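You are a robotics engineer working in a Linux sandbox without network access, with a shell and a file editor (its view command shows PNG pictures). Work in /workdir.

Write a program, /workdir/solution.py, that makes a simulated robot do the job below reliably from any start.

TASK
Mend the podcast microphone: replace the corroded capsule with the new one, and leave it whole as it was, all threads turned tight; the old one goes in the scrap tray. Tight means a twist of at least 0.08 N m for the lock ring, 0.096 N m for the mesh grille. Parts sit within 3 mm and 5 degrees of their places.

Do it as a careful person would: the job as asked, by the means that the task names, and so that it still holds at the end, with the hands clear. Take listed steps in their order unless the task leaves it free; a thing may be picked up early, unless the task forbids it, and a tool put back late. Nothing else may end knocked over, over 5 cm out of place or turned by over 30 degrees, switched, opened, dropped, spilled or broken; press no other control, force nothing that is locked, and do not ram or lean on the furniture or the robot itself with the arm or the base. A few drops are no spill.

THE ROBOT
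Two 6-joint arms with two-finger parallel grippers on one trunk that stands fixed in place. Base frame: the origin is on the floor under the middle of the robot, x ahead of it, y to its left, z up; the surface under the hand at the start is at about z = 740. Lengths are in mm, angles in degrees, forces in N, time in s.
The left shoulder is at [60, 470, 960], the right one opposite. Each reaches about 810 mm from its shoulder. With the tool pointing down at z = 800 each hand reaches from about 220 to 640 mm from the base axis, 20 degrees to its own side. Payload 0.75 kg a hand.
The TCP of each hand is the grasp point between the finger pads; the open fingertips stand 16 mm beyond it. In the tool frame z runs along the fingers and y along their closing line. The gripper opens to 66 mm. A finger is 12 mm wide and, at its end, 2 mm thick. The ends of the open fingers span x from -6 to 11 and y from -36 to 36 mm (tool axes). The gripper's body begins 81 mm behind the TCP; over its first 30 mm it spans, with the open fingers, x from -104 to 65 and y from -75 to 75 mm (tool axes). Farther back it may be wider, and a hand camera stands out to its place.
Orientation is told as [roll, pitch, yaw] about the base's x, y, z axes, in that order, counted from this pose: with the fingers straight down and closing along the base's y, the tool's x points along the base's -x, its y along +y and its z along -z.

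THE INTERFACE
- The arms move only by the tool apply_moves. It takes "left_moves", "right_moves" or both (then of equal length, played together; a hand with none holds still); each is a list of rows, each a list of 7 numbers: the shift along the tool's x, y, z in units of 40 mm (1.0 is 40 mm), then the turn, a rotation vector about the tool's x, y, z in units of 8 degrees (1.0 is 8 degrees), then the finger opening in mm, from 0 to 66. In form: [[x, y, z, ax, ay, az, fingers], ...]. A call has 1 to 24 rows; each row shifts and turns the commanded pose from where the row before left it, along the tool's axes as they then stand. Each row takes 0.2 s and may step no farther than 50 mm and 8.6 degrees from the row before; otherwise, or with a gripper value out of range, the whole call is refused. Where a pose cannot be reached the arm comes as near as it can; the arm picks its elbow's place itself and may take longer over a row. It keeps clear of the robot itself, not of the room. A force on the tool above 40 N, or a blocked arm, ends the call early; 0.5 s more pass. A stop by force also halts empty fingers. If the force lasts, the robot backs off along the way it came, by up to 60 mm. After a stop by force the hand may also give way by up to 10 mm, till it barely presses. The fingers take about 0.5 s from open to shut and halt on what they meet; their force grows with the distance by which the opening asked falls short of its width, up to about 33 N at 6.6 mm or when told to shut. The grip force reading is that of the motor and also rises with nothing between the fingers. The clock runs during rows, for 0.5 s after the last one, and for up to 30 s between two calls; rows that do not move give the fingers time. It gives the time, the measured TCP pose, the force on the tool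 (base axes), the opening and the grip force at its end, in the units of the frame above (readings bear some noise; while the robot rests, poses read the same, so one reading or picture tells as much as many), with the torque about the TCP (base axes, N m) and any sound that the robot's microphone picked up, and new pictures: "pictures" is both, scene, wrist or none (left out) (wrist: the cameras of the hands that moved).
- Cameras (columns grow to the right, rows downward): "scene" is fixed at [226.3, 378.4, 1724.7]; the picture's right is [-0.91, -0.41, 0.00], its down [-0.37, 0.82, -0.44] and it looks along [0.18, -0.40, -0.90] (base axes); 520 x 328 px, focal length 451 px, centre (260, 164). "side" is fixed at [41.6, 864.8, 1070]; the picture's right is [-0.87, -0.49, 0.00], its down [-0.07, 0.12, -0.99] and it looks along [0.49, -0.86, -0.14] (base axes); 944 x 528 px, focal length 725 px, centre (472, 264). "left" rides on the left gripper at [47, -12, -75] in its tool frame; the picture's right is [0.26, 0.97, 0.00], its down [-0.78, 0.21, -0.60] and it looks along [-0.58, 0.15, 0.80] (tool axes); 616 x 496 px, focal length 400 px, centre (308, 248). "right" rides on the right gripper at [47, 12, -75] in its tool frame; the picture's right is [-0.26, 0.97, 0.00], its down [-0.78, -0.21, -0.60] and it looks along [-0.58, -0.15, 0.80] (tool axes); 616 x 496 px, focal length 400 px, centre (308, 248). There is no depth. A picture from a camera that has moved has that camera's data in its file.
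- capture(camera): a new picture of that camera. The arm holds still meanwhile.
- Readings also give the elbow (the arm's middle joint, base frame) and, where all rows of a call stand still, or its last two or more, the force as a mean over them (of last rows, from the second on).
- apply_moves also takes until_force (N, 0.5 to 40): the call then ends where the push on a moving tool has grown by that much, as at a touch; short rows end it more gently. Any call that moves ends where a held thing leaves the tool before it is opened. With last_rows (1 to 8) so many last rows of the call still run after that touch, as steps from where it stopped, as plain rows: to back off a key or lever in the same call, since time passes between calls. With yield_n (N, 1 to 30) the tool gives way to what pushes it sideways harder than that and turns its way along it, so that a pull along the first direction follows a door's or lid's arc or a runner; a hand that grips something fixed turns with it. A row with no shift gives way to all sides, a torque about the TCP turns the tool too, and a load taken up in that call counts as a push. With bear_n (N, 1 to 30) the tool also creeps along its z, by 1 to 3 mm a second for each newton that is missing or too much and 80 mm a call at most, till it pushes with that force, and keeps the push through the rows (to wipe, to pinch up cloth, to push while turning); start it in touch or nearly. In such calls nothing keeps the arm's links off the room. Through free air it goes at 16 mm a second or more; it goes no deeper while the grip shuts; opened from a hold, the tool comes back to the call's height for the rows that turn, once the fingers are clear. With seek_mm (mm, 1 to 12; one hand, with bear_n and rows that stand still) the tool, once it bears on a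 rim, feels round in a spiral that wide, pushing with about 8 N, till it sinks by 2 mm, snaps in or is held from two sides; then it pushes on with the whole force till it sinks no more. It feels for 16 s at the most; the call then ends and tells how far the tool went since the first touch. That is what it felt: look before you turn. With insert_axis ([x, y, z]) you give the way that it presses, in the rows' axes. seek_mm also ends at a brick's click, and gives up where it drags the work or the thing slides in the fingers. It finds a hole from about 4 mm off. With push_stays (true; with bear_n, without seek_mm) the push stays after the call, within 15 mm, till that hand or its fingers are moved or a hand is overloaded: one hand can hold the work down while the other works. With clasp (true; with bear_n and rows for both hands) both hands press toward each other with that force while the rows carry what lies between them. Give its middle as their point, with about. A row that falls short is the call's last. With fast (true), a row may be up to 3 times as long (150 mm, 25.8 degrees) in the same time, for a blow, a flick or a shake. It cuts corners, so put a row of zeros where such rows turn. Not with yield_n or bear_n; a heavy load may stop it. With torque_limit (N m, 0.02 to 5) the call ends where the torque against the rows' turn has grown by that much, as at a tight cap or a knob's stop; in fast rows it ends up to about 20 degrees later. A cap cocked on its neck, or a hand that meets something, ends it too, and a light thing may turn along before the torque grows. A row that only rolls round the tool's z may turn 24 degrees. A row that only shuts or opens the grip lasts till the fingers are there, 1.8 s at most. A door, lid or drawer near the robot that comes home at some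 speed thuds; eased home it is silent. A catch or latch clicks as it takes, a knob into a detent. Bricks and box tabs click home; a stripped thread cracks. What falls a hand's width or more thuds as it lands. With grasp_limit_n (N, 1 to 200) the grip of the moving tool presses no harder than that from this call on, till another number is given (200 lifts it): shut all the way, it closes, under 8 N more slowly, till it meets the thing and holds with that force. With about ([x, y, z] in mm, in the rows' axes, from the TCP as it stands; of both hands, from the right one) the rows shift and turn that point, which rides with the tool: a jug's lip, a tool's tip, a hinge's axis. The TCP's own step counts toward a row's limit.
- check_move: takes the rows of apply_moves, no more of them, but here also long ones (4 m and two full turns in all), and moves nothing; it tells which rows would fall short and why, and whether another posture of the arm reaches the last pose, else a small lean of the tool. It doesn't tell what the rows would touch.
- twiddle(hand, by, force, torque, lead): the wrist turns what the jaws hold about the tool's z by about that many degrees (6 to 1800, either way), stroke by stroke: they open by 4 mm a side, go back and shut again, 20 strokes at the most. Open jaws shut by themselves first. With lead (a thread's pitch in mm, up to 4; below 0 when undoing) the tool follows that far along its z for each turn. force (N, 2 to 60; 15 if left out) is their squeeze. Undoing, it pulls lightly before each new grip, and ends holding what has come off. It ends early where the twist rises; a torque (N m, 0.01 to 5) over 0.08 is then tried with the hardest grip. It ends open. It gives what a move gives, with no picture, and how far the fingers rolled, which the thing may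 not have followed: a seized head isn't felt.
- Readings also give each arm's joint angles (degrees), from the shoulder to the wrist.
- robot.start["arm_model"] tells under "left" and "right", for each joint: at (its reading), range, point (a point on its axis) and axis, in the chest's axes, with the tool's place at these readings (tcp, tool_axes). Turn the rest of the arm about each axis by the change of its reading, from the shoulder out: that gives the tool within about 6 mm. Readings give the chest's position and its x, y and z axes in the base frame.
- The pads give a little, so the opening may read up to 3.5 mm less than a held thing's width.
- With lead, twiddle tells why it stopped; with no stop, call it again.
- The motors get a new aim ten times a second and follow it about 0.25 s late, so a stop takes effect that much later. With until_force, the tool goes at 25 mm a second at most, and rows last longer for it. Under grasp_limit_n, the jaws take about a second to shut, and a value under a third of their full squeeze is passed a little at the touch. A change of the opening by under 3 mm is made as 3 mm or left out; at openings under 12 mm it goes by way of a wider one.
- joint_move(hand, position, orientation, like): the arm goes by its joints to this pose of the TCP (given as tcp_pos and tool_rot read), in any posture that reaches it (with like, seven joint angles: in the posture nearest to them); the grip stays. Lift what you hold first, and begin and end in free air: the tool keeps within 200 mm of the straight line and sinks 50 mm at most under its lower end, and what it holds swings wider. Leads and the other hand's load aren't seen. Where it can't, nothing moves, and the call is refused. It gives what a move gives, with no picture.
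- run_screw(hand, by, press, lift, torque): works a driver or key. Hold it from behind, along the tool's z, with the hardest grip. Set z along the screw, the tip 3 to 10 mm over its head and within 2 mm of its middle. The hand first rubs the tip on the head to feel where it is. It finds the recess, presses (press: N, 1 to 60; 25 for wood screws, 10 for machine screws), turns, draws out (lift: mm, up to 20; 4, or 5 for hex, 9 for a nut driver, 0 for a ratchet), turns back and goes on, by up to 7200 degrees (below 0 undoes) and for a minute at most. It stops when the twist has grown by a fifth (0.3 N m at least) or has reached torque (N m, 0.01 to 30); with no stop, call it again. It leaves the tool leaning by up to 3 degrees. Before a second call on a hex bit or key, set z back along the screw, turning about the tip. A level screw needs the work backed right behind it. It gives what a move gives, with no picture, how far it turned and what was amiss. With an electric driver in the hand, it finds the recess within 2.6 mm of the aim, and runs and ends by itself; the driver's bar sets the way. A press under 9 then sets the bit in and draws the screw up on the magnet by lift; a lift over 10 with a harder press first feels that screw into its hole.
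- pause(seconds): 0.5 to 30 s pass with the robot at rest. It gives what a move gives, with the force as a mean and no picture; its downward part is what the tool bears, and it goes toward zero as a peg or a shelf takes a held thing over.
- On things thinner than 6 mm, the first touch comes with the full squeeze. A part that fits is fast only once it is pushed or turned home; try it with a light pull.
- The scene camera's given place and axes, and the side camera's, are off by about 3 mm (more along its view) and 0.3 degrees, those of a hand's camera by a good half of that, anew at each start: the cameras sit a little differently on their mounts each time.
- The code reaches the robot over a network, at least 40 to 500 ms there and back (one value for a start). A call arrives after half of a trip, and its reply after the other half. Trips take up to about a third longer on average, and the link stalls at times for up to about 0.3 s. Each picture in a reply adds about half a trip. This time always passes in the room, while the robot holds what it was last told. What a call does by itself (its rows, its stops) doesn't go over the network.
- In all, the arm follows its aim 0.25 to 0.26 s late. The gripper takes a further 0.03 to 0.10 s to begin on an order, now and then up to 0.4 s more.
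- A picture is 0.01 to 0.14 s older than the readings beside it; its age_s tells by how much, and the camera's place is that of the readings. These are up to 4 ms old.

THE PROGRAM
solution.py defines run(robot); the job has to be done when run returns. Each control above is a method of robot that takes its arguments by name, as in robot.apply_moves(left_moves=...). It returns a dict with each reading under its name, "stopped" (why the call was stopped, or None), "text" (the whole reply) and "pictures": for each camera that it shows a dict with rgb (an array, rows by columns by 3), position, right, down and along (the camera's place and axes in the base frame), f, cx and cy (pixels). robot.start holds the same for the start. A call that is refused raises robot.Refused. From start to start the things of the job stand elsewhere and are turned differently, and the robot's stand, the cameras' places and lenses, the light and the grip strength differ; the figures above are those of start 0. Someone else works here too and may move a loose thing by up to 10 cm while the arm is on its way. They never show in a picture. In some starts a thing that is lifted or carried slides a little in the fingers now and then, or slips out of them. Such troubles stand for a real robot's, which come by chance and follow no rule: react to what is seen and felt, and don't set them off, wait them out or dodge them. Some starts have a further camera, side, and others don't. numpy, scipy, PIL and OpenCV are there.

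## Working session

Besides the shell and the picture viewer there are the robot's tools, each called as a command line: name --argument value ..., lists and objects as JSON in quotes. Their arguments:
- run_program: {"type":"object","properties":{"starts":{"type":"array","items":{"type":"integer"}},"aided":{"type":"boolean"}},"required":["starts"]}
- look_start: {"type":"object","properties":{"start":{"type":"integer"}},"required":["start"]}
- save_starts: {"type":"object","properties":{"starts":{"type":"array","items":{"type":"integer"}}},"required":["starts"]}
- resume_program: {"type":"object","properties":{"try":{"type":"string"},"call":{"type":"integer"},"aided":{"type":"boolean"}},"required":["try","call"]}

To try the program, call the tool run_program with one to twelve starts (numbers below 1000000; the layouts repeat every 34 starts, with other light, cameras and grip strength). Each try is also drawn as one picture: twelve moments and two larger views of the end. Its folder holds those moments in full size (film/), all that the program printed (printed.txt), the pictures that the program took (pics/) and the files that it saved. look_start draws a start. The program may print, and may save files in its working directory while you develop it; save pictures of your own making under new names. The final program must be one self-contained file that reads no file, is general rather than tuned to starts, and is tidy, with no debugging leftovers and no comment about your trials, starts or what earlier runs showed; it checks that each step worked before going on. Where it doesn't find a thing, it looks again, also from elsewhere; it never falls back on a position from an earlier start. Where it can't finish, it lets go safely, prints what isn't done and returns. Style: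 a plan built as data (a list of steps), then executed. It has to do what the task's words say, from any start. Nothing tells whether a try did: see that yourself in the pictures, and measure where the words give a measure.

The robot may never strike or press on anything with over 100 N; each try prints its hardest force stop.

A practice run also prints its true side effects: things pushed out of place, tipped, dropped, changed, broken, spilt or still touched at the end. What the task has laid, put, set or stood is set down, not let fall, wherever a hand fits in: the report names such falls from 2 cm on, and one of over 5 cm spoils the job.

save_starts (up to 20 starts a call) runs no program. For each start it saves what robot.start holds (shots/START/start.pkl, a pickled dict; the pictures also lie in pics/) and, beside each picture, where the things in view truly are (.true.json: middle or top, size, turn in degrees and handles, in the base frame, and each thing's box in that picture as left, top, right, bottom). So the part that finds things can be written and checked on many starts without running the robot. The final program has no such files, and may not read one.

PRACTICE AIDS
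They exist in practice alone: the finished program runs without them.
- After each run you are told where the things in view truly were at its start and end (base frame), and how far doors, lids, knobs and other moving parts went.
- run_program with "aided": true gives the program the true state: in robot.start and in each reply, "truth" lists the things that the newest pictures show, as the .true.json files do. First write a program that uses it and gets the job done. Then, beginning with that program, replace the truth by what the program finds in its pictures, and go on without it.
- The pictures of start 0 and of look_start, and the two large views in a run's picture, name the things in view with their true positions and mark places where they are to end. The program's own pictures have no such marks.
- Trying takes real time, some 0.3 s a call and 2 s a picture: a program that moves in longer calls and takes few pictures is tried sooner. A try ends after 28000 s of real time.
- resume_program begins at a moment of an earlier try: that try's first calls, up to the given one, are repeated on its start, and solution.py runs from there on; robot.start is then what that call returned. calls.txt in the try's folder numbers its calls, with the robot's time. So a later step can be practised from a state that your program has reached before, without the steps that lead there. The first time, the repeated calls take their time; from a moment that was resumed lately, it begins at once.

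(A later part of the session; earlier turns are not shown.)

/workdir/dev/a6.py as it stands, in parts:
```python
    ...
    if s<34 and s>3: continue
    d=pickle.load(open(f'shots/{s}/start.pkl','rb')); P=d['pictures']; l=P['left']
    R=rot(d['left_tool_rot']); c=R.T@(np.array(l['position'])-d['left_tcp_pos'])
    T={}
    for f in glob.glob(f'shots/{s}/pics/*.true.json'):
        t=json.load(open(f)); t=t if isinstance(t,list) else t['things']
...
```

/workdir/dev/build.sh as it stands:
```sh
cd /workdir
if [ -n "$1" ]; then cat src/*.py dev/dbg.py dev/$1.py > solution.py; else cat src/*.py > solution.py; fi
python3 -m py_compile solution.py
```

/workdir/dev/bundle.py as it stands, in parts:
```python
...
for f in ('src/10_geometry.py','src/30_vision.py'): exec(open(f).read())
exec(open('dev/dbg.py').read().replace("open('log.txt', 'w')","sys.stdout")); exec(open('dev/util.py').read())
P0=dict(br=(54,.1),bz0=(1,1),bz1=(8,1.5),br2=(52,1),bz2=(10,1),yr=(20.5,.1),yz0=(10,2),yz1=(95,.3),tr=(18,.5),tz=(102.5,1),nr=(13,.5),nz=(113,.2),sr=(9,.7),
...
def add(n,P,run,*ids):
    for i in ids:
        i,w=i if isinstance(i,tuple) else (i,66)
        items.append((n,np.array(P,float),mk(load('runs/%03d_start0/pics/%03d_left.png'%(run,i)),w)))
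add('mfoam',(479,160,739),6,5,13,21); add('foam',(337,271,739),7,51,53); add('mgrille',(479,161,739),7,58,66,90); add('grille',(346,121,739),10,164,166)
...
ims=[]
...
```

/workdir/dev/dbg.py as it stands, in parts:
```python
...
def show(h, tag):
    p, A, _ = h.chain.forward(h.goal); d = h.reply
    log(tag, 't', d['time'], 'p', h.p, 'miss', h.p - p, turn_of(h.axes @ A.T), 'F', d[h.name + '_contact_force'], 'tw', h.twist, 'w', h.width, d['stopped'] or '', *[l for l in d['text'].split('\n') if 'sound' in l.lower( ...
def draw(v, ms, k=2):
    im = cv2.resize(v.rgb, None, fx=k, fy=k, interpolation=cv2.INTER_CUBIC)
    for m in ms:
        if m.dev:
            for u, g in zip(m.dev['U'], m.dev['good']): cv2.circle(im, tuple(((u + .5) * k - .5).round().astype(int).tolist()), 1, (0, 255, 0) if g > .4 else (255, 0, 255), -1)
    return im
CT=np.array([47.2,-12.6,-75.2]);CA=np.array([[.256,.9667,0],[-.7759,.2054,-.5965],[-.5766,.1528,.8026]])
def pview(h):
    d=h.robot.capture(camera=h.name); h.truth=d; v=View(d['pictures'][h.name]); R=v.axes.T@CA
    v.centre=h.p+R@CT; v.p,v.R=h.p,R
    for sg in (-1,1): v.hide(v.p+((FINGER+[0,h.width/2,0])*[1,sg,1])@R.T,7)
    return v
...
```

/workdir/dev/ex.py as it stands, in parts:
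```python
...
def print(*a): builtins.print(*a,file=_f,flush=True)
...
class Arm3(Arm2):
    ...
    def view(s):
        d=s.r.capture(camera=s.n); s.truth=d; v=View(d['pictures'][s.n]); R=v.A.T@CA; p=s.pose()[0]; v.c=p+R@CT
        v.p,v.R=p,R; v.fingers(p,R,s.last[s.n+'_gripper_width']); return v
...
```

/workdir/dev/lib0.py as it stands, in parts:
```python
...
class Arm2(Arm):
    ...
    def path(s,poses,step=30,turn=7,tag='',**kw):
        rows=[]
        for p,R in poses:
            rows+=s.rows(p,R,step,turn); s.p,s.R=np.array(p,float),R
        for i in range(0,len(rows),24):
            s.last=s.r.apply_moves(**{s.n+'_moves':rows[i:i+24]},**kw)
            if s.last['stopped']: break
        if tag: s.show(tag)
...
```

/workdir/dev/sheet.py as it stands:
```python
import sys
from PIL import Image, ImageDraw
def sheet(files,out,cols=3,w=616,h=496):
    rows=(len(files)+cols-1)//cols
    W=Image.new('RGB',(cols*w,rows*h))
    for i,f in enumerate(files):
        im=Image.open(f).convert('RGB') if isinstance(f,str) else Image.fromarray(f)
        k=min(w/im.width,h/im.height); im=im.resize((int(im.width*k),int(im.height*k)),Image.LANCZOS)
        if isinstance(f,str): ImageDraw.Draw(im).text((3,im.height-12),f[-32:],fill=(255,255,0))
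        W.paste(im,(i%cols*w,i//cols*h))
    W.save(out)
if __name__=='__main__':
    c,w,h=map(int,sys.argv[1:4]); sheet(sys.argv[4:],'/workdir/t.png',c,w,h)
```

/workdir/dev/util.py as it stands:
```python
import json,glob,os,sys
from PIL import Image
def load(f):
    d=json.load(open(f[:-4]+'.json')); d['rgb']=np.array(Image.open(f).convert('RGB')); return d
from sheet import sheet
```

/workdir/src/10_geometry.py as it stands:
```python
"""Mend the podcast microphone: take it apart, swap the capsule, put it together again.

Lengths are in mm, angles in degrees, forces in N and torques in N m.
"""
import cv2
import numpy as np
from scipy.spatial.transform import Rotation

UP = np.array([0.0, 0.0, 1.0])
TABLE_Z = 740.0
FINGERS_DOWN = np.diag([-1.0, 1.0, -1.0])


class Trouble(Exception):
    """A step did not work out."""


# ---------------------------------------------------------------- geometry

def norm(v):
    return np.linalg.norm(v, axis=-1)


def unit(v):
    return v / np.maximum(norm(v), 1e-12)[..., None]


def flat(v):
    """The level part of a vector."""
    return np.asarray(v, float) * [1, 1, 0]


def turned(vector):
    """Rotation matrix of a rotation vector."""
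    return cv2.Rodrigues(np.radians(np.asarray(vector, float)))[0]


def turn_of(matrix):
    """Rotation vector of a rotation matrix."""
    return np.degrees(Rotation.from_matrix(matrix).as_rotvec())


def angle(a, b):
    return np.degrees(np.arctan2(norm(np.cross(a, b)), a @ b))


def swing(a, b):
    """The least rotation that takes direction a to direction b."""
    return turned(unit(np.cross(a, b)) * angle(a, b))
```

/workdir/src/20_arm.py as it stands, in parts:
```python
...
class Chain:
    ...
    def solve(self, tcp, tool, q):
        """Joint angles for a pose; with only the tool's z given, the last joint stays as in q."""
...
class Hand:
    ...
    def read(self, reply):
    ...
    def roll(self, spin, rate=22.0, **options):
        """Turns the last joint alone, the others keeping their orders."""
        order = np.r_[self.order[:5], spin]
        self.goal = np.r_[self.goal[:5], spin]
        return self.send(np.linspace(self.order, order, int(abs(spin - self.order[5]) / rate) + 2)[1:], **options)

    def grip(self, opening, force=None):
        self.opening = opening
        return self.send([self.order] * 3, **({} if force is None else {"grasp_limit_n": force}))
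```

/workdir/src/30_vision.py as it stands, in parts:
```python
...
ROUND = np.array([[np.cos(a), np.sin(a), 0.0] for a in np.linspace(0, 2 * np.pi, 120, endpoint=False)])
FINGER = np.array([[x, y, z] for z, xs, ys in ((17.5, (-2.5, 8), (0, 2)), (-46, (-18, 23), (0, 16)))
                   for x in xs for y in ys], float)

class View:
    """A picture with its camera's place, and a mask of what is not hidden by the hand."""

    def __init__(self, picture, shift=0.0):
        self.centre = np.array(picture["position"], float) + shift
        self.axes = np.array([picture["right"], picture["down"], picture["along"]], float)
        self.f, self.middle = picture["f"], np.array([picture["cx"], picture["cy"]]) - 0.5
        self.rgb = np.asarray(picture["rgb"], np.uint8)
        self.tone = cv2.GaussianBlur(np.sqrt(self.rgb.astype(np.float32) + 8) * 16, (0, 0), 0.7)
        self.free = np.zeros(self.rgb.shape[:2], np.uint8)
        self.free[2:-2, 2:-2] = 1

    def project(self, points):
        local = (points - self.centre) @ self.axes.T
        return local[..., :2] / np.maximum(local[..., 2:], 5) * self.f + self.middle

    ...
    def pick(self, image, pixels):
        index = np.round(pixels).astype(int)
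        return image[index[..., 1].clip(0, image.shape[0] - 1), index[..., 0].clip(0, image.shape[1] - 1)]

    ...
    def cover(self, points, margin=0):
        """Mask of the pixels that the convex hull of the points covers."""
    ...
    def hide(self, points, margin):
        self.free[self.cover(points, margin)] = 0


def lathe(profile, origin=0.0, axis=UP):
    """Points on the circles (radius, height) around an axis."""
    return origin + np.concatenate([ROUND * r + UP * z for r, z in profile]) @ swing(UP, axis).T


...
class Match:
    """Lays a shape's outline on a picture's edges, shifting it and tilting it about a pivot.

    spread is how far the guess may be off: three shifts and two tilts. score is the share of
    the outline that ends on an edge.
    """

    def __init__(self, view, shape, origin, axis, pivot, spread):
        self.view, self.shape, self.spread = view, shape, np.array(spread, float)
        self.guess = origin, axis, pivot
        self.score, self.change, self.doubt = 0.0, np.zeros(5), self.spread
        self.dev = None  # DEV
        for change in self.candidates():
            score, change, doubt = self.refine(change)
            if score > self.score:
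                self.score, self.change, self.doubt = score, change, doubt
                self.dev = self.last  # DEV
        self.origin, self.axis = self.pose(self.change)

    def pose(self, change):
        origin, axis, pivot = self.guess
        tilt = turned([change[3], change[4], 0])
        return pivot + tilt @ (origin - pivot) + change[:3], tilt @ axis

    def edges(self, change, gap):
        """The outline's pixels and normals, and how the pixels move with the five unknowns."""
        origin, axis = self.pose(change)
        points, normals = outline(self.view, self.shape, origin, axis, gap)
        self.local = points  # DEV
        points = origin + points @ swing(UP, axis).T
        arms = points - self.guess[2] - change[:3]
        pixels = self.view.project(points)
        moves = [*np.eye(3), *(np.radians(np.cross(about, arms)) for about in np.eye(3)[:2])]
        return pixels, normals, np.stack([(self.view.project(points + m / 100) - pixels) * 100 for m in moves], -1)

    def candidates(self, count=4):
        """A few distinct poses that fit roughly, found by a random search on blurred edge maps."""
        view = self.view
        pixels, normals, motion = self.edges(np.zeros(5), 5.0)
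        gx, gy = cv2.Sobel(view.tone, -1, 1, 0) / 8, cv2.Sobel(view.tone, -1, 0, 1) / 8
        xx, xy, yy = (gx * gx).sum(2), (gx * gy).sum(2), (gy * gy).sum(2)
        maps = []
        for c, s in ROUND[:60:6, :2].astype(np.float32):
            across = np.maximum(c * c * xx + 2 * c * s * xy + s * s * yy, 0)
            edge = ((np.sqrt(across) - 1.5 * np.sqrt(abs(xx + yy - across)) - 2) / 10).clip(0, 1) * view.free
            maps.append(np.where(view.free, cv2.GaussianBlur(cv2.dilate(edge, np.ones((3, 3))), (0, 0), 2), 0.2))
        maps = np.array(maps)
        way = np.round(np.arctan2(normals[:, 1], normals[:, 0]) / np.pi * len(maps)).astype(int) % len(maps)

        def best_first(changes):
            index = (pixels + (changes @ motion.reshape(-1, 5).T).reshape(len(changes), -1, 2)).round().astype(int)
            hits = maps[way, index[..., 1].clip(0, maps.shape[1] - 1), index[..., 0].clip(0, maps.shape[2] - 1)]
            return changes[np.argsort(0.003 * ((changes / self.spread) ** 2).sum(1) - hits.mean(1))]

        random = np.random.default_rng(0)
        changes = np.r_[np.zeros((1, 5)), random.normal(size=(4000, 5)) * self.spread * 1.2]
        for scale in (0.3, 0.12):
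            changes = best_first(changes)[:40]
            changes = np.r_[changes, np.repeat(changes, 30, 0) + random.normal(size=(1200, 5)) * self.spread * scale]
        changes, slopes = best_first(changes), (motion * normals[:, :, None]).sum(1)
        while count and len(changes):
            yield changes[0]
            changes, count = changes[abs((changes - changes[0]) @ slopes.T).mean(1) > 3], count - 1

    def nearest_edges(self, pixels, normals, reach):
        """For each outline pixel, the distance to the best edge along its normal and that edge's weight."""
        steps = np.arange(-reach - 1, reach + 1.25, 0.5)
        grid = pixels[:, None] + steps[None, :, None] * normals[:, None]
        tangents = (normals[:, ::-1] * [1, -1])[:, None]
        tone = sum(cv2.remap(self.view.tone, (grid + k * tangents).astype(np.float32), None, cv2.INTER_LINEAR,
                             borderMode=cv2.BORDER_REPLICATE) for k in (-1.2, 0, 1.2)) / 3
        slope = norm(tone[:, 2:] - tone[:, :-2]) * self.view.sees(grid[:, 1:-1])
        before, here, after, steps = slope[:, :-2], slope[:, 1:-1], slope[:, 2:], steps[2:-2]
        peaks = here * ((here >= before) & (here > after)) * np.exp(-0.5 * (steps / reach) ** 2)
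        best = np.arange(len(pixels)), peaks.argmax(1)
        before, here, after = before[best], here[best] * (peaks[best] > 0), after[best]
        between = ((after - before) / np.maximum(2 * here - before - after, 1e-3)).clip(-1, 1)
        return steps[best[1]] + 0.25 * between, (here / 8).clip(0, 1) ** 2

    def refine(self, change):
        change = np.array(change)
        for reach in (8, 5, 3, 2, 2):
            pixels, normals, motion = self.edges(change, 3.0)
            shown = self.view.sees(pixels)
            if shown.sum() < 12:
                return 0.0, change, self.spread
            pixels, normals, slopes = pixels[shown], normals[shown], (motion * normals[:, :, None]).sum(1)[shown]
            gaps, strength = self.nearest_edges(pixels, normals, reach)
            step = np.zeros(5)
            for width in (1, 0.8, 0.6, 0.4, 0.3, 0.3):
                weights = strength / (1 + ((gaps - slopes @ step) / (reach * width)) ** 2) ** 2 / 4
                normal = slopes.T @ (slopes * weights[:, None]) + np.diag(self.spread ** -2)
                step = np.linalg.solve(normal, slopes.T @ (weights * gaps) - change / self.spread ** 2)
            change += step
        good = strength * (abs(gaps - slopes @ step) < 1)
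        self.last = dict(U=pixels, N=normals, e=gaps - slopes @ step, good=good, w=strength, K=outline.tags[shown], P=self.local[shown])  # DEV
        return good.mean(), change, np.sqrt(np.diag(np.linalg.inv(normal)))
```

View /workdir/t.png

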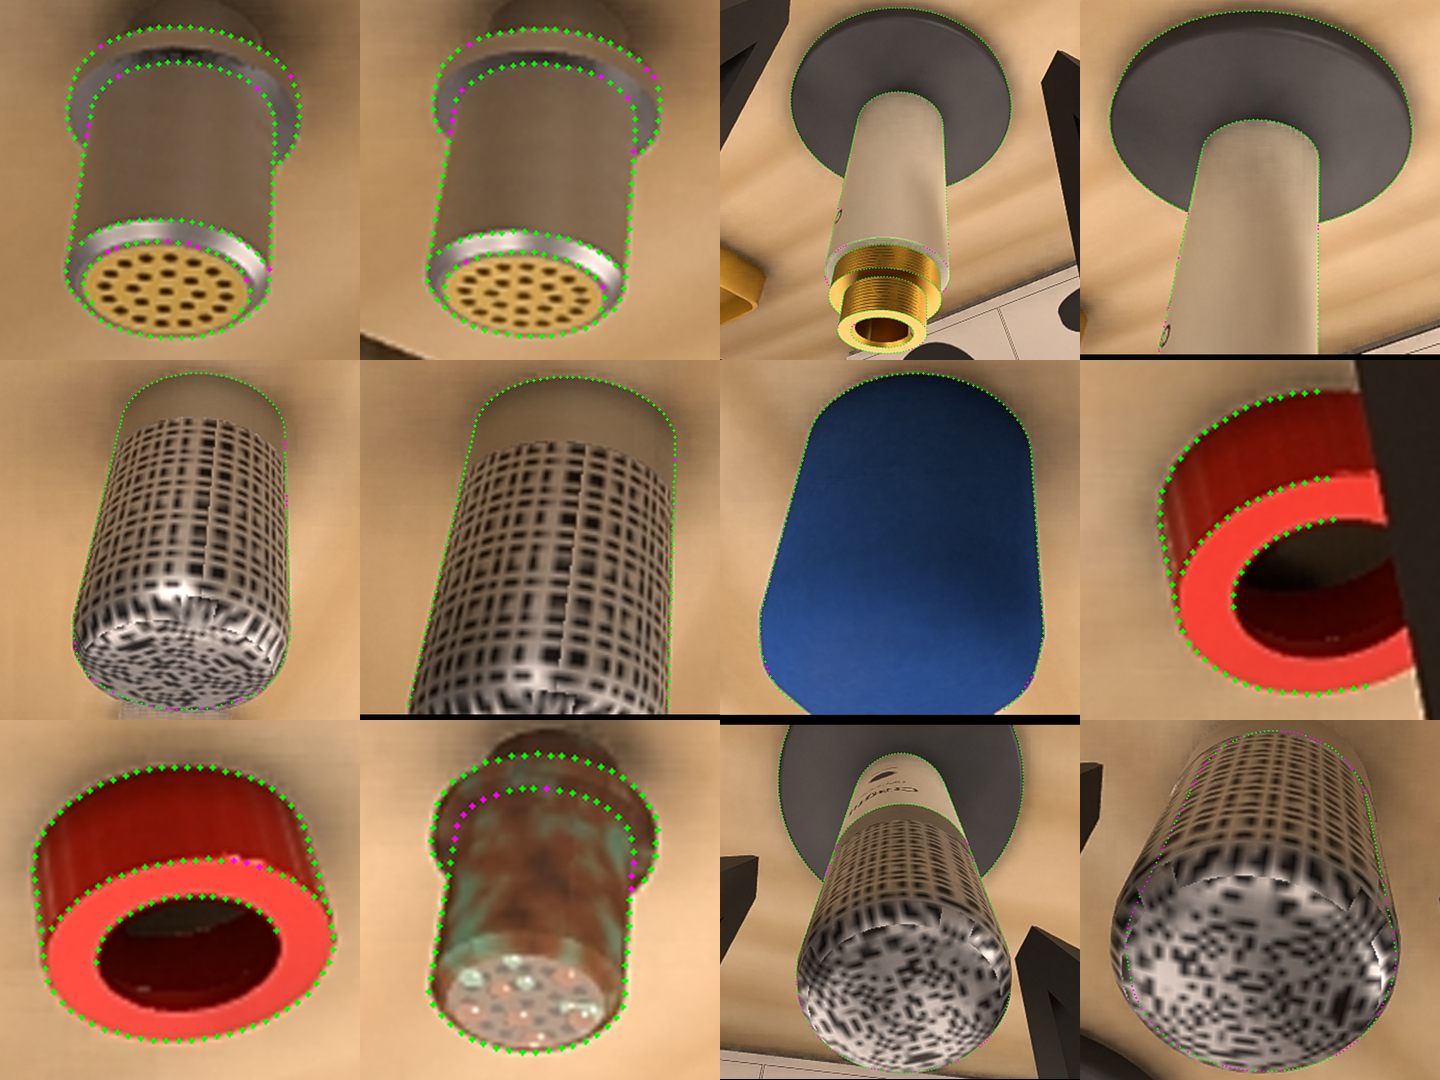

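```bash
cd /workdir
python3 - <<'EOF'
s=open('/workdir/src/30_vision.py').read()
a=s.index('    def nearest_edges('); b=s.index('    def refine(')
body=s[a:b]; s=s[:a]+s[b:]
body=body.replace('self.view.tone','tone').replace('self.view.sees','self.sees').replace('(self, pixels, normals, reach)','(self, tone, pixels, normals, reach)').replace('        tone = sum(','        strip = sum(').replace('                             borderMode','                              borderMode').replace('tone[:, 2:] - tone[:, :-2]','strip[:, 2:] - strip[:, :-2]')
s=s.replace('''        self.free[self.cover(points, margin)] = 0

''','''        self.free[self.cover(points, margin)] = 0

'''+body)
s=s.replace('self.nearest_edges(pixels, normals, reach)','self.view.nearest_edges(self.tone if reach > 2 else self.view.tone, pixels, normals, reach)')
s=s.replace('def __init__(self, view, shape, origin, axis, pivot, spread):','def __init__(self, view, shape, origin, axis, pivot, spread, meshed=False):')
s=s.replace('''        self.guess = origin, axis, pivot
''','''        self.guess = origin, axis, pivot
        self.tone = view.tone
        if meshed:
            top = origin + axis * shape[-1][0][-1][1]
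            self.tone = cv2.morphologyEx(view.tone, cv2.MORPH_OPEN, disc(MESH * view.f / norm(top - view.centre)))
''')
s=s.replace('cv2.Sobel(view.tone, -1, 1, 0) / 8, cv2.Sobel(view.tone, -1, 0, 1) / 8','cv2.Sobel(self.tone, -1, 1, 0) / 8, cv2.Sobel(self.tone, -1, 0, 1) / 8')
s=s.replace('''def lathe(''','''def disc(radius):
    return cv2.getStructuringElement(cv2.MORPH_ELLIPSE, (2 * int(round(radius)) + 1,) * 2)


def lathe(''')
s=s.replace('''        change = np.array(change)
''','''        change, scores = np.array(change), []
''').replace('''            change += step
        good = strength * (abs(gaps - slopes @ step) < 1)
''','''            change += step
            good = strength * (abs(gaps - slopes @ step) < reach / 2)
            scores.append(good.mean())
''').replace('return good.mean(), change,','return (scores[2] + scores[4]) / 2, change,')
open('/workdir/src/30_vision.py','w').write(s)
EOF
cat > src/35_shapes.py <<'EOF'
# ---------------------------------------------------------------- the things

BODY = [([(54, 1.2), (54, 9), (52.5, 10.5)], []), ([(20.5, 16.2), (20.5, 95)], [])]
THREAD = [([(17.5, 95), (17.5, 103)], [(17.5, 103, 1)])]
NECK = [([(13, 103), (13, 113)], [(13, 113, 1), (9.25, 113, 0)])]
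FLANGE = [([(12.55, 8.5), (12.55, 11)], [])]
HEAD = [(10, 11), (10, 29.5), (9, 30.6)]
OLD_CAPSULE = FLANGE + [(HEAD, [])]
NEW_CAPSULE = FLANGE + [(HEAD, [(10, 29.5, 1), (8.05, 30.6, 0)])]
RING = [([(16.3, 0), (16.3, 13.5)], [(16.3, 13.5, 1), (10.25, 13.5, 1)])]
GRILLE = [([(20.4, 0), (20.4, 51.5), (18.6, 56.2), (15.5, 58)], [(20.4, 10, 1)])]
FOAM = [([(25.7, 0), (27.5, 3), (27.5, 46), (26.6, 50.5), (24.1, 54.3), (20.3, 56.9), (15.8, 57.8)], [])]
MESH = 2.0


def raised(shape, by):
    return [([(r, z + by) for r, z in profile], [(r, z + by, side) for r, z, side in creases])
            for profile, creases in shape]


EOF
cat > dev/off.py <<'EOF'
import sys,glob,json,pickle,os,time
from PIL import Image
sys.path.insert(0,'dev')
for f in sorted(glob.glob('src/*.py')): exec(compile(open(f).read(),f,'exec'))
exec(open('dev/dbg.py').read().replace("open('log.txt', 'w')","sys.stdout")); exec(open('dev/util.py').read())
def mk(pic,w):
    v=View(pic); R=v.axes.T@CA; v.p=v.centre-R@CT; v.R=R
    for sg in (-1,1): v.hide(v.p+((FINGER+[0,w/2,0])*[1,sg,1])@R.T,7)
    return v
def cut(v,m):
    d=m.dev; lo,hi=d['U'].min(0),d['U'].max(0); c=lo+hi; h=(hi-lo).max()+24
    return np.array(Image.fromarray(draw(v,[m])).crop((int(c[0]-h),int(c[1]-h),int(c[0]+h),int(c[1]+h))))
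def shots(): return sorted(map(int,os.listdir('shots')))
def start(s): return pickle.load(open(f'shots/{s}/start.pkl','rb'))
def things(s):
    T={}
    for f in glob.glob(f'shots/{s}/pics/*.true.json'):
        for x in json.load(open(f))['things']:
            if 'centre' in x: T[x['name']]=x
    return T
EOF
cat > dev/a8.py <<'EOF'
exec(open('dev/off.py').read())
from scipy.optimize import least_squares
# finger corners: inner far -x, inner tip -x, inner tip +x, outer tip +x, outer far +x
def edges(g):
    a=np.array([g[0],0,-30]);b=np.array([g[1],0,g[2]]);c=np.array([g[3],0,g[4]]);d=np.array([g[3],g[5],g[4]]);e=np.array([g[6],g[7],-15])
    return [(a,b),(b,c),(d,e)]
def pts(g,w):
    P=[];T=[]
    for sg in(-1,1):
        for a,b in edges(g):
            t=np.linspace(.12,.88,14)[:,None]; P.append((a+(b-a)*t+[0,w/2+g[8],0])*[1,sg,1]); T.append(np.repeat([unit(b-a)*[1,sg,1]],14,0))
    return np.concatenate(P),np.concatenate(T)
g=np.array([-14,-2.5,17.5,8,17.5,1.5,15.5,9,0.]); g0=g.copy()
V=[]
for s in shots():
    d=start(s)
    for n,m in(('left',1),('right',-1)):
        v=View(d['pictures'][n]); v.c0=np.array([47.05,-12.5,-75.2]) if m>0 else np.array([47.07,12.49,-76.35]); v.axes=CA if m>0 else CA*[[-1,1,1],[1,-1,1],[1,-1,1]]; v.x=np.zeros(3); v.tag=(s,n); V.append(v)
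def proj(v,P,x): v.centre=v.c0+x; return v.project(P)
for reach in (14,10,6,3,2,2):
    H=np.diag(np.r_[np.ones(8)/3**2,1/.1**2]); b=-H@(g-g0); P,T=pts(g,66)
    for v in V:
        U=proj(v,P,v.x); N=unit(proj(v,P+T,v.x)-U)[:,::-1]*[1,-1]; d,w0=v.nearest_edges(v.tone,U,N,reach)
        J=np.array([((proj(v,P,v.x+e*.01)-U)*N).sum(1)*100 for e in np.eye(3)]).T; Js=np.array([((proj(v,pts(g+e*.01,66)[0],v.x)-U)*N).sum(1)*100 for e in np.eye(9)]).T; dx=np.zeros(3)
        for k in(1,.7,.5,.4):
            w=w0/(1+((d-J@dx)/(reach*k))**2)**2/8; A=np.linalg.inv(J.T@(J*w[:,None])+np.eye(3)/1.2**2); r=J.T@(w*d)-v.x/1.2**2; dx=A@r
        B=Js.T@(J*w[:,None]); H+=Js.T@(Js*w[:,None])-B@A@B.T; b+=Js.T@(w*d)-B@A@r; v.upd=(A,B,r); v.e=d-J@dx; v.w=w0
    dg=np.linalg.solve(H,b); g+=dg
    for v in V: A,B,r=v.upd; v.x+=A@(r-B.T@dg)
    X=np.array([v.x for v in V]); sc=np.array([(v.w*(abs(v.e)<1)).mean() for v in V])
    print(reach,g,X[::2].mean(0),X[1::2].mean(0),X.std(0),np.percentile(sc,[0,10,50]))
print(np.median([v.e for v in V[::2]],0).reshape(6,14)); print(V[0].x,V[1].x, abs(X).max(0))
E=turned([.55,-2,0]); ims=[]
for MESH in (1.5,2.5):
  for run,i,w,P in ((10,164,66,(346,121,739)),(10,166,66,(346,121,739)),(19,349,66,(348,121,739)),(19,351,66,(350,121,739)),(10,147,40,0),(10,152,40,0),(10,156,40,0),(10,161,40,0)):
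    v=mk(load('runs/%03d_start0/pics/%03d_left.png'%(run,i)),w)
    if P: m=Match(v,GRILLE,v.p+E.T@(P-v.p),E.T@UP,v.p,(4,4,4,.8,.8),True); e=swing(m.axis,UP); print(v.p+e@(m.origin-v.p),turn_of(e),m.score)
    else: m=Match(v,GRILLE,v.p+v.R[:,2]*40,-v.R[:,2],v.p,(2,2,3,2,2),True); print(v.R.T@(m.origin-v.p),np.degrees(v.R.T@m.axis)[:2],m.score,m.doubt)
    ims.append(cut(v,m))
sheet(ims[8:],'t.png',4,360,360)
EOF
python3 dev/a8.py
```

```text
14 [-11.4   -1.43  15.94   8.03  15.85   2.    14.88  12.58   0.08] [-0.06  0.1  -0.46] [ 0.05 -0.33  0.47] [1.34 0.94 1.54] [0.07 0.33 0.41]
10 [-10.92  -1.28  15.65   8.15  15.57   2.09  14.6   14.26   0.  ] [-0.07  0.24 -0.44] [ 0.06 -0.43  0.44] [1.43 1.05 1.46] [0.25 0.61 0.71]
6 [-11.13  -1.32  15.62   8.04  15.55   2.53  14.45  14.9   -0.02] [-0.07  0.19 -0.41] [ 0.06 -0.37  0.42] [1.44 1.04 1.44] [0.35 0.66 0.82]
3 [-11.22  -1.45  15.62   7.96  15.54   2.84  14.39  15.16  -0.03] [-0.07  0.14 -0.41] [ 0.06 -0.32  0.41] [1.42 1.02 1.35] [0.32 0.67 0.84]
2 [-11.22  -1.54  15.59   7.95  15.52   2.91  14.41  15.09  -0.02] [-0.08  0.15 -0.39] [ 0.07 -0.29  0.39] [1.38 1.   1.16] [0.23 0.67 0.83]
2 [-11.22  -1.58  15.55   7.97  15.49   2.88  14.43  15.01  -0.01] [-0.08  0.17 -0.36] [ 0.07 -0.26  0.37] [1.36 0.98 1.06] [0.32 0.65 0.83]
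[[-0.17 -0.18  0.05 -0.34  0.17 -0.45 -0.64 -0.61 -0.74 -1.1  -0.29  1.44  1.17  0.65]
 [-0.23 -0.27 -0.28 -0.27 -0.34 -0.36 -0.3  -0.2  -0.27 -0.24 -0.18 -0.27 -0.17 -0.08]
 [-0.14 -0.22 -0.15 -0.11 -0.11 -0.11 -0.2  -0.13 -0.15 -0.04 -0.09 -0.15 -0.1  -0.2 ]
 [ 0.13  0.04  0.04  0.05  0.08  0.07  0.08  0.07  0.12  0.11  0.18  0.1   0.15  0.13]
 [-0.07 -0.08 -0.07 -0.09 -0.08 -0.1  -0.07 -0.02  0.02  0.02  0.02 -0.   -0.01 -0.01]
 [-0.02  0.    0.01 -0.03  0.01 -0.01  0.01 -0.05 -0.05 -0.05 -0.1  -0.06 -0.07 -0.14]]
[ 0.51  0.02 -1.49] [-0.78  1.52  0.82] [4.05 1.97 3.01]
[349.48 125.98 736.61] [-0.25 -1.12  0.  ] 0.5581617
[349.21 126.04 736.38] [ 0.25 -2.21  0.  ] 0.64031506
[350.88 122.07 737.14] [ 0.06 -1.93  0.  ] 0.72726774
[353.58 122.   737.09] [ 0.28 -1.88  0.  ] 0.7336128
[-5.35  1.02 47.63] [ 4.74 -0.93] 0.65817237 [0.31 0.42 0.51 0.61 0.52]
[ 3.21 -2.63 42.96] [-2.03  0.67] 0.508057 [0.3  0.57 0.62 0.88 0.64]
[-0.3   0.02 45.6 ] [ 0.2  -1.07] 0.574378 [0.28 0.51 0.55 0.67 0.46]
[-0.44  0.1  46.04] [ 0.25 -0.41] 0.6773244 [0.46 0.54 0.64 0.72 0.67]
[349.51 126.   736.59] [-0.24 -1.19  0.  ] 0.5469123
[351.22 127.38 731.93] [-0.23 -1.53  0.  ] 0.63117
[350.87 122.08 737.14] [ 0.06 -1.92  0.  ] 0.72515434
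[353.58 122.   737.09] [ 0.28 -1.88  0.  ] 0.7363285
[-5.37  0.99 47.8 ] [ 4.53 -0.83] 0.69020474 [0.27 0.37 0.45 0.56 0.47]
[ 3.22 -2.64 42.97] [-2.1   0.68] 0.49370894 [0.28 0.56 0.61 0.86 0.61]
[-0.32  0.03 45.69] [ 0.14 -1.  ] 0.5350454 [0.28 0.51 0.55 0.68 0.46]
[-0.44  0.1  46.03] [ 0.27 -0.42] 0.6796206 [0.46 0.54 0.64 0.72 0.67]
```

View /workdir/t.png

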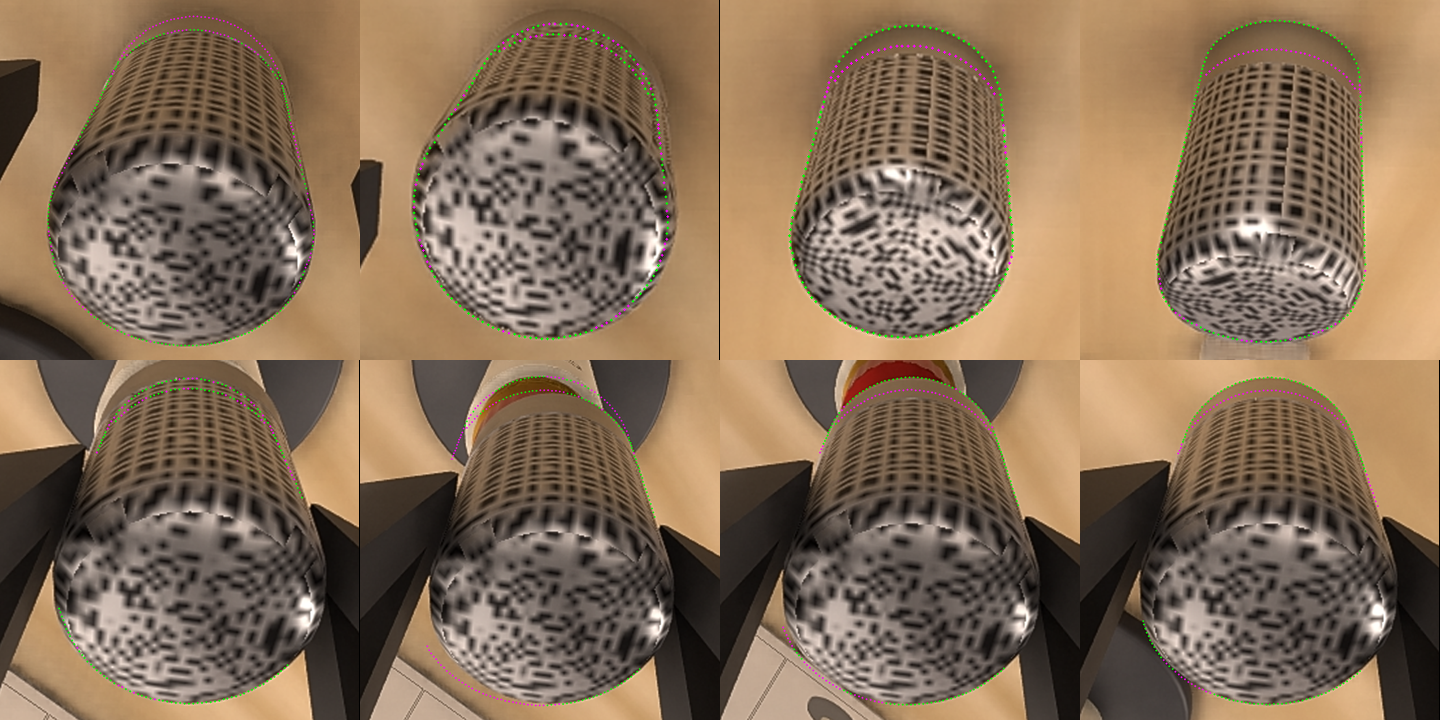

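```bash
cd /workdir && python3 - <<'EOF'
s=open('/workdir/src/30_vision.py').read()
a=s.index('FINGER = '); b=s.index('class View')
s=s[:a]+'''# A finger in the tool's axes, y counted from its inner face: its corners, and three edges that show.
FINGER = np.array([[x, y, z] for z, xs, ys in ((15.6, (-1.6, 8), (0, 3)), (-46, (-14.6, 21), (0, 27)))
                   for x in xs for y in ys])
FINGER_EDGES = np.array([[[-11.22, 0, -30], [-1.58, 0, 15.55]],
                         [[-1.58, 0, 15.55], [7.97, 0, 15.49]],
                         [[7.97, 2.88, 15.49], [14.43, 15.01, -15]]])


'''+s[b:]
s=s.replace('pivot, spread, meshed=False):','pivot, spread, meshed=False, frame=np.eye(3)):')
s=s.replace('self.guess = origin, axis, pivot\n','self.guess, self.frame = (origin, axis, pivot), frame\n')
s=s.replace('''        tilt = turned([change[3], change[4], 0])
        return pivot + tilt @ (origin - pivot) + change[:3], tilt @ axis''','''        tilt = turned(self.frame[:, :2] @ change[3:])
        return pivot + tilt @ (origin - pivot) + self.frame @ change[:3], tilt @ axis''')
s=s.replace('self.guess[2] - change[:3]','self.guess[2] - self.frame @ change[:3]')
s=s.replace('moves = [*np.eye(3), *(np.radians(np.cross(about, arms)) for about in np.eye(3)[:2])]','moves = [*self.frame.T, *(np.radians(np.cross(about, arms)) for about in self.frame.T[:2])]')
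s=s.replace('three shifts and two tilts. score is the share of\n    the outline','three shifts and two tilts, in the axes of frame.\n    score is the share of the outline')
open('/workdir/src/30_vision.py','w').write(s)
EOF
cat > dev/a9.py <<'EOF'
exec(open('dev/off.py').read())
E=turned([.55,-2,0]); ims=[]
for MESH,z in ((2,13),(2,15),(1.2,14),(3,14),(2,14)):
  GRILLE[0][1][0]=(20.4,z,1); print(MESH,z)
  for run,i,w,P in ((10,164,66,(346,121,739)),(10,166,66,(346,121,739)),(19,349,66,(348,121,739)),(19,351,66,(350,121,739)),(10,147,40,0),(10,152,40,0),(10,156,40,0),(10,161,40,0)):
    v=mk(load('runs/%03d_start0/pics/%03d_left.png'%(run,i)),w if P else 500)
    if P: m=Match(v,GRILLE,v.p+E.T@(P-v.p),E.T@UP,v.p,(4,4,3,.8,.8),True); e=swing(m.axis,UP); print(v.p+e@(m.origin-v.p),turn_of(e)[:2],'%.2f'%m.score,end=' ')
    else: m=Match(v,GRILLE,v.p+v.R[:,2]*43,-v.R[:,2],v.p,(2,.5,3,.5,2),True,v.R); print(v.R.T@(m.origin-v.p),np.degrees(v.R.T@m.axis)[:2],'%.2f'%m.score,end=' ')
    d=m.dev; k=d['K']==1; print('crease %.2f %.2f'%(d['good'][k].mean(),np.median(d['e'][k])))
    ims.append(cut(v,m))
sheet(ims[-8:],'t.png',4,300,300)
EOF
python3 dev/a9.py
```

```text
2 13
[349.01 125.72 736.97] [-0.4  -1.55] 0.64 crease 0.64 -0.15
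[349.13 126.02 736.42] [ 0.27 -2.12] 0.64 crease 0.40 -0.33
[350.87 121.94 737.14] [-0.   -1.89] 0.77 crease 0.42 -0.74
[353.58 121.95 737.23] [ 0.19 -1.89] 0.75 crease 0.15 -1.09
[-5.32  0.22 47.64] [4.61 0.02] 0.57 crease 0.58 -0.13
[-0.02 -0.24 46.61] [-1.08  0.17] 0.44 crease 0.05 1.06
[-0.52  0.13 47.06] [-1.15  0.11] 0.63 crease 0.49 -0.86
[-0.57  0.19 47.02] [-1.01  0.  ] 0.70 crease 0.38 -0.82
2 15
[348.8  125.54 737.13] [ 0.02 -2.1 ] 0.65 crease 0.66 -0.13
[349.2  126.   736.43] [ 0.21 -2.23] 0.67 crease 0.59 -0.29
[350.87 122.1  737.17] [ 0.06 -1.92] 0.83 crease 0.55 -0.06
[353.59 121.85 737.42] [ 0.05 -1.9 ] 0.90 crease 0.92 -0.37
[-0.52  0.09 46.99] [-1.08  0.08] 0.65 crease 0.66 -0.25
[-0.55  0.17 47.07] [-1.    0.04] 0.62 crease 0.64 -0.23
[-0.5   0.14 47.02] [-1.09  0.09] 0.67 crease 0.69 0.00
[-0.55  0.16 46.97] [-0.96  0.  ] 0.77 crease 0.68 0.09
1.2 14
[348.89 125.6  737.04] [-0.19 -1.72] 0.65 crease 0.66 -0.10
[349.15 126.04 736.39] [ 0.28 -2.13] 0.66 crease 0.43 -0.31
[350.87 122.   737.15] [ 0.02 -1.9 ] 0.84 crease 0.66 -0.50
[353.58 121.98 737.22] [ 0.2  -1.88] 0.78 crease 0.34 -0.95
[-0.51  0.07 46.97] [-1.03  0.08] 0.68 crease 0.39 -1.04
[-0.55  0.16 47.06] [-0.98  0.05] 0.68 crease 0.47 -0.77
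[-0.49  0.16 47.  ] [-1.08  0.06] 0.69 crease 0.50 -0.40
[-0.56  0.17 47.02] [-1.01  0.02] 0.74 crease 0.54 -0.82
3 14
[348.9  125.62 737.05] [-0.18 -1.72] 0.61 crease 0.67 -0.10
[349.14 126.05 736.39] [ 0.29 -2.11] 0.62 crease 0.41 -0.40
[350.88 122.   737.16] [ 0.02 -1.92] 0.81 crease 0.66 -0.54
[353.58 121.96 737.19] [ 0.21 -1.89] 0.78 crease 0.33 -0.99
[-5.   -0.03 46.85] [5.34 0.26] 0.54 crease 0.56 0.43
[-0.54  0.15 47.05] [-0.97  0.06] 0.54 crease 0.50 -0.58
[-0.52  0.15 47.15] [-1.05  0.09] 0.60 crease 0.55 -0.37
[-0.56  0.17 47.01] [-1.01  0.01] 0.72 crease 0.52 -0.85
2 14
[348.9  125.61 737.04] [-0.19 -1.72] 0.62 crease 0.67 -0.08
[351.1  127.4  731.88] [-0.27 -1.28] 0.64 crease 0.58 -0.55
[350.88 122.01 737.16] [ 0.02 -1.91] 0.81 crease 0.66 -0.52
[353.58 121.95 737.21] [ 0.2  -1.89] 0.78 crease 0.34 -0.93
[-1.27 -0.04 47.08] [-0.04  0.25] 0.55 crease 0.54 -0.42
[-0.55  0.18 47.11] [-1.    0.07] 0.60 crease 0.45 -0.83
[-0.49  0.17 47.03] [-1.09  0.06] 0.65 crease 0.54 -0.37
[-0.56  0.17 47.01] [-1.01  0.02] 0.74 crease 0.54 -0.82
```

View /workdir/t.png

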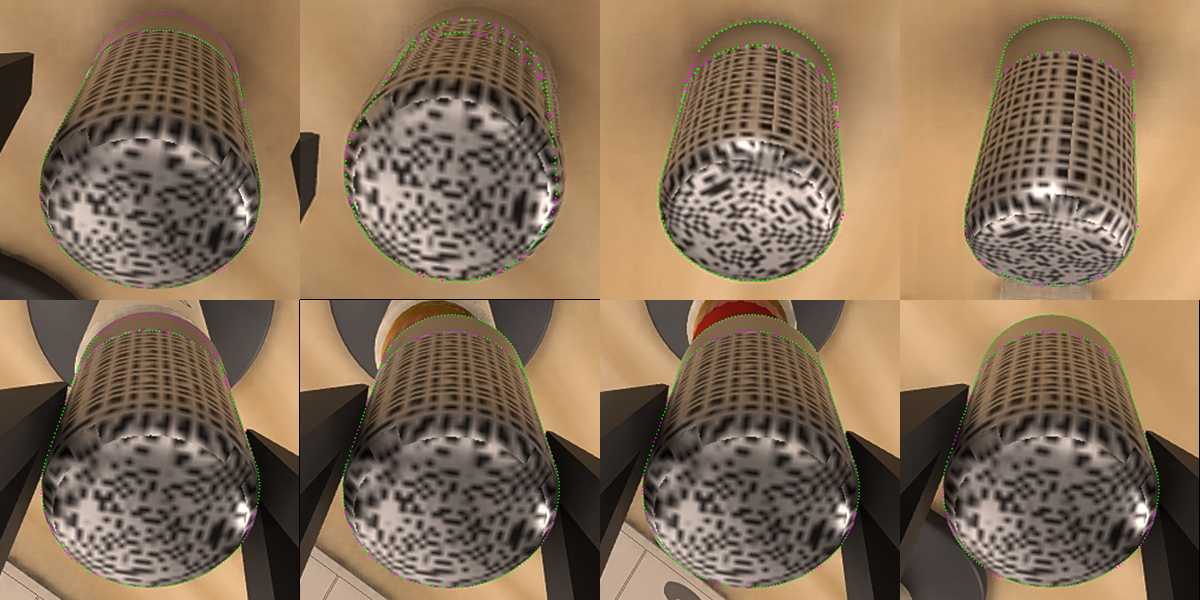

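```bash
cd /workdir && grep -v "new caps" runs/006_start0/printed.txt | tail -22 | cut -c1-170; python3 - <<'EOF'
s=open('/workdir/src/30_vision.py').read()
s=s.replace('''    def __init__(self, picture, shift=0.0):
        self.centre = np.array(picture["position"], float) + shift''','''    def __init__(self, picture):
        self.centre = np.array(picture["position"], float)''')
s=s.replace('''        self.tone = view.tone
        if meshed:''','''        self.tone, self.meshed = view.tone, meshed
        if meshed:''').replace('MESH * view.f','1.3 * view.f')
s=s.replace('for change in self.candidates():','for change in self.candidates(6 if meshed else 4):').replace('candidates(self, count=4)','candidates(self, count)')
s=s.replace('''
        def best_first(changes):
            index = (pixels + (changes @ motion.reshape(-1, 5).T).reshape(len(changes), -1, 2)).round().astype(int)
            hits = maps[way, index[..., 1].clip(0, maps.shape[1] - 1), index[..., 0].clip(0, maps.shape[2] - 1)]
''','''        busy = cv2.GaussianBlur(((np.sqrt(xx + yy) - 3) / 8).clip(0, 1), (0, 0), 1.5)

        def best_first(changes):
            index = (pixels + (changes @ motion.reshape(-1, 5).T).reshape(len(changes), -1, 2)).round().astype(int)
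            hits = maps[way, index[..., 1].clip(0, maps.shape[1] - 1), index[..., 0].clip(0, maps.shape[2] - 1)]
            if self.meshed:
                hits = hits * (1 - 0.7 * view.pick(busy, index + 7 * normals))
''')
s=s.replace('''            scores.append(good.mean())
''','''            if self.meshed:
                good = good * (1 - 0.6 * self.view.nearest_edges(self.view.tone, pixels + 6 * normals, normals, 2)[1])
            scores.append(good.mean())
''')
s=s.replace('''    score is the share of the outline that ends on an edge.
''','''    score is the share of the outline that ends on an edge. A meshed thing is full of edges,
    so there only those count fully that have a smooth surface outside them.
''')
open('/workdir/src/30_vision.py','w').write(s)

s=open('/workdir/src/35_shapes.py').read()
s=s.replace('(20.4, 10, 1)','(20.4, 15.2, 1)').replace('MESH = 2.0\n','')
s+='''class Part:
    """A round part that stands upright.

    seat is the height of its foot on the microphone, hold the height above its foot at which the
    pads grip it, width and squeeze belong to that grip. rise is how far it stands above its seat.
    """

    def __init__(self, name, shape, marks, seat, hold, width, squeeze, tight=None):
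        self.name, self.shape, self.marks = name, shape, marks
        self.seat, self.hold, self.width, self.squeeze, self.tight = seat, hold, width, squeeze, tight
        self.meshed = shape is GRILLE
        self.place, self.rise = None, 0.0

    @property
    def height(self):
        return self.shape[-1][0][-1][1]

    @property
    def profile(self):
        return [point for profile, _ in self.shape for point in profile]


class Microphone(Part):
    """The body with whatever parts are on it."""

    def __init__(self, parts):
        super().__init__("microphone", BODY, dark_marks, seat=0, hold=82, width=41, squeeze=25)
        self.parts = parts
        self.rebuild()

    def rebuild(self):
        shapes = [raised(part.shape, part.seat + part.rise) for part in self.parts]
        if len(shapes) > 2:
            self.shape = BODY + sum(shapes[2:], [])
        elif len(shapes) == 2:
            (_, (head, creases)), ring = shapes
            self.shape = BODY + THREAD + ring + [([(head[0][0], ring[0][0][1][1])] + head[1:], creases)]
        else:
            self.shape = BODY + THREAD + NECK + sum(shapes, [])
        self.meshed = len(shapes) == 3


'''
open('/workdir/src/35_shapes.py','w').write(s)
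EOF
```

```text
(no output)
```

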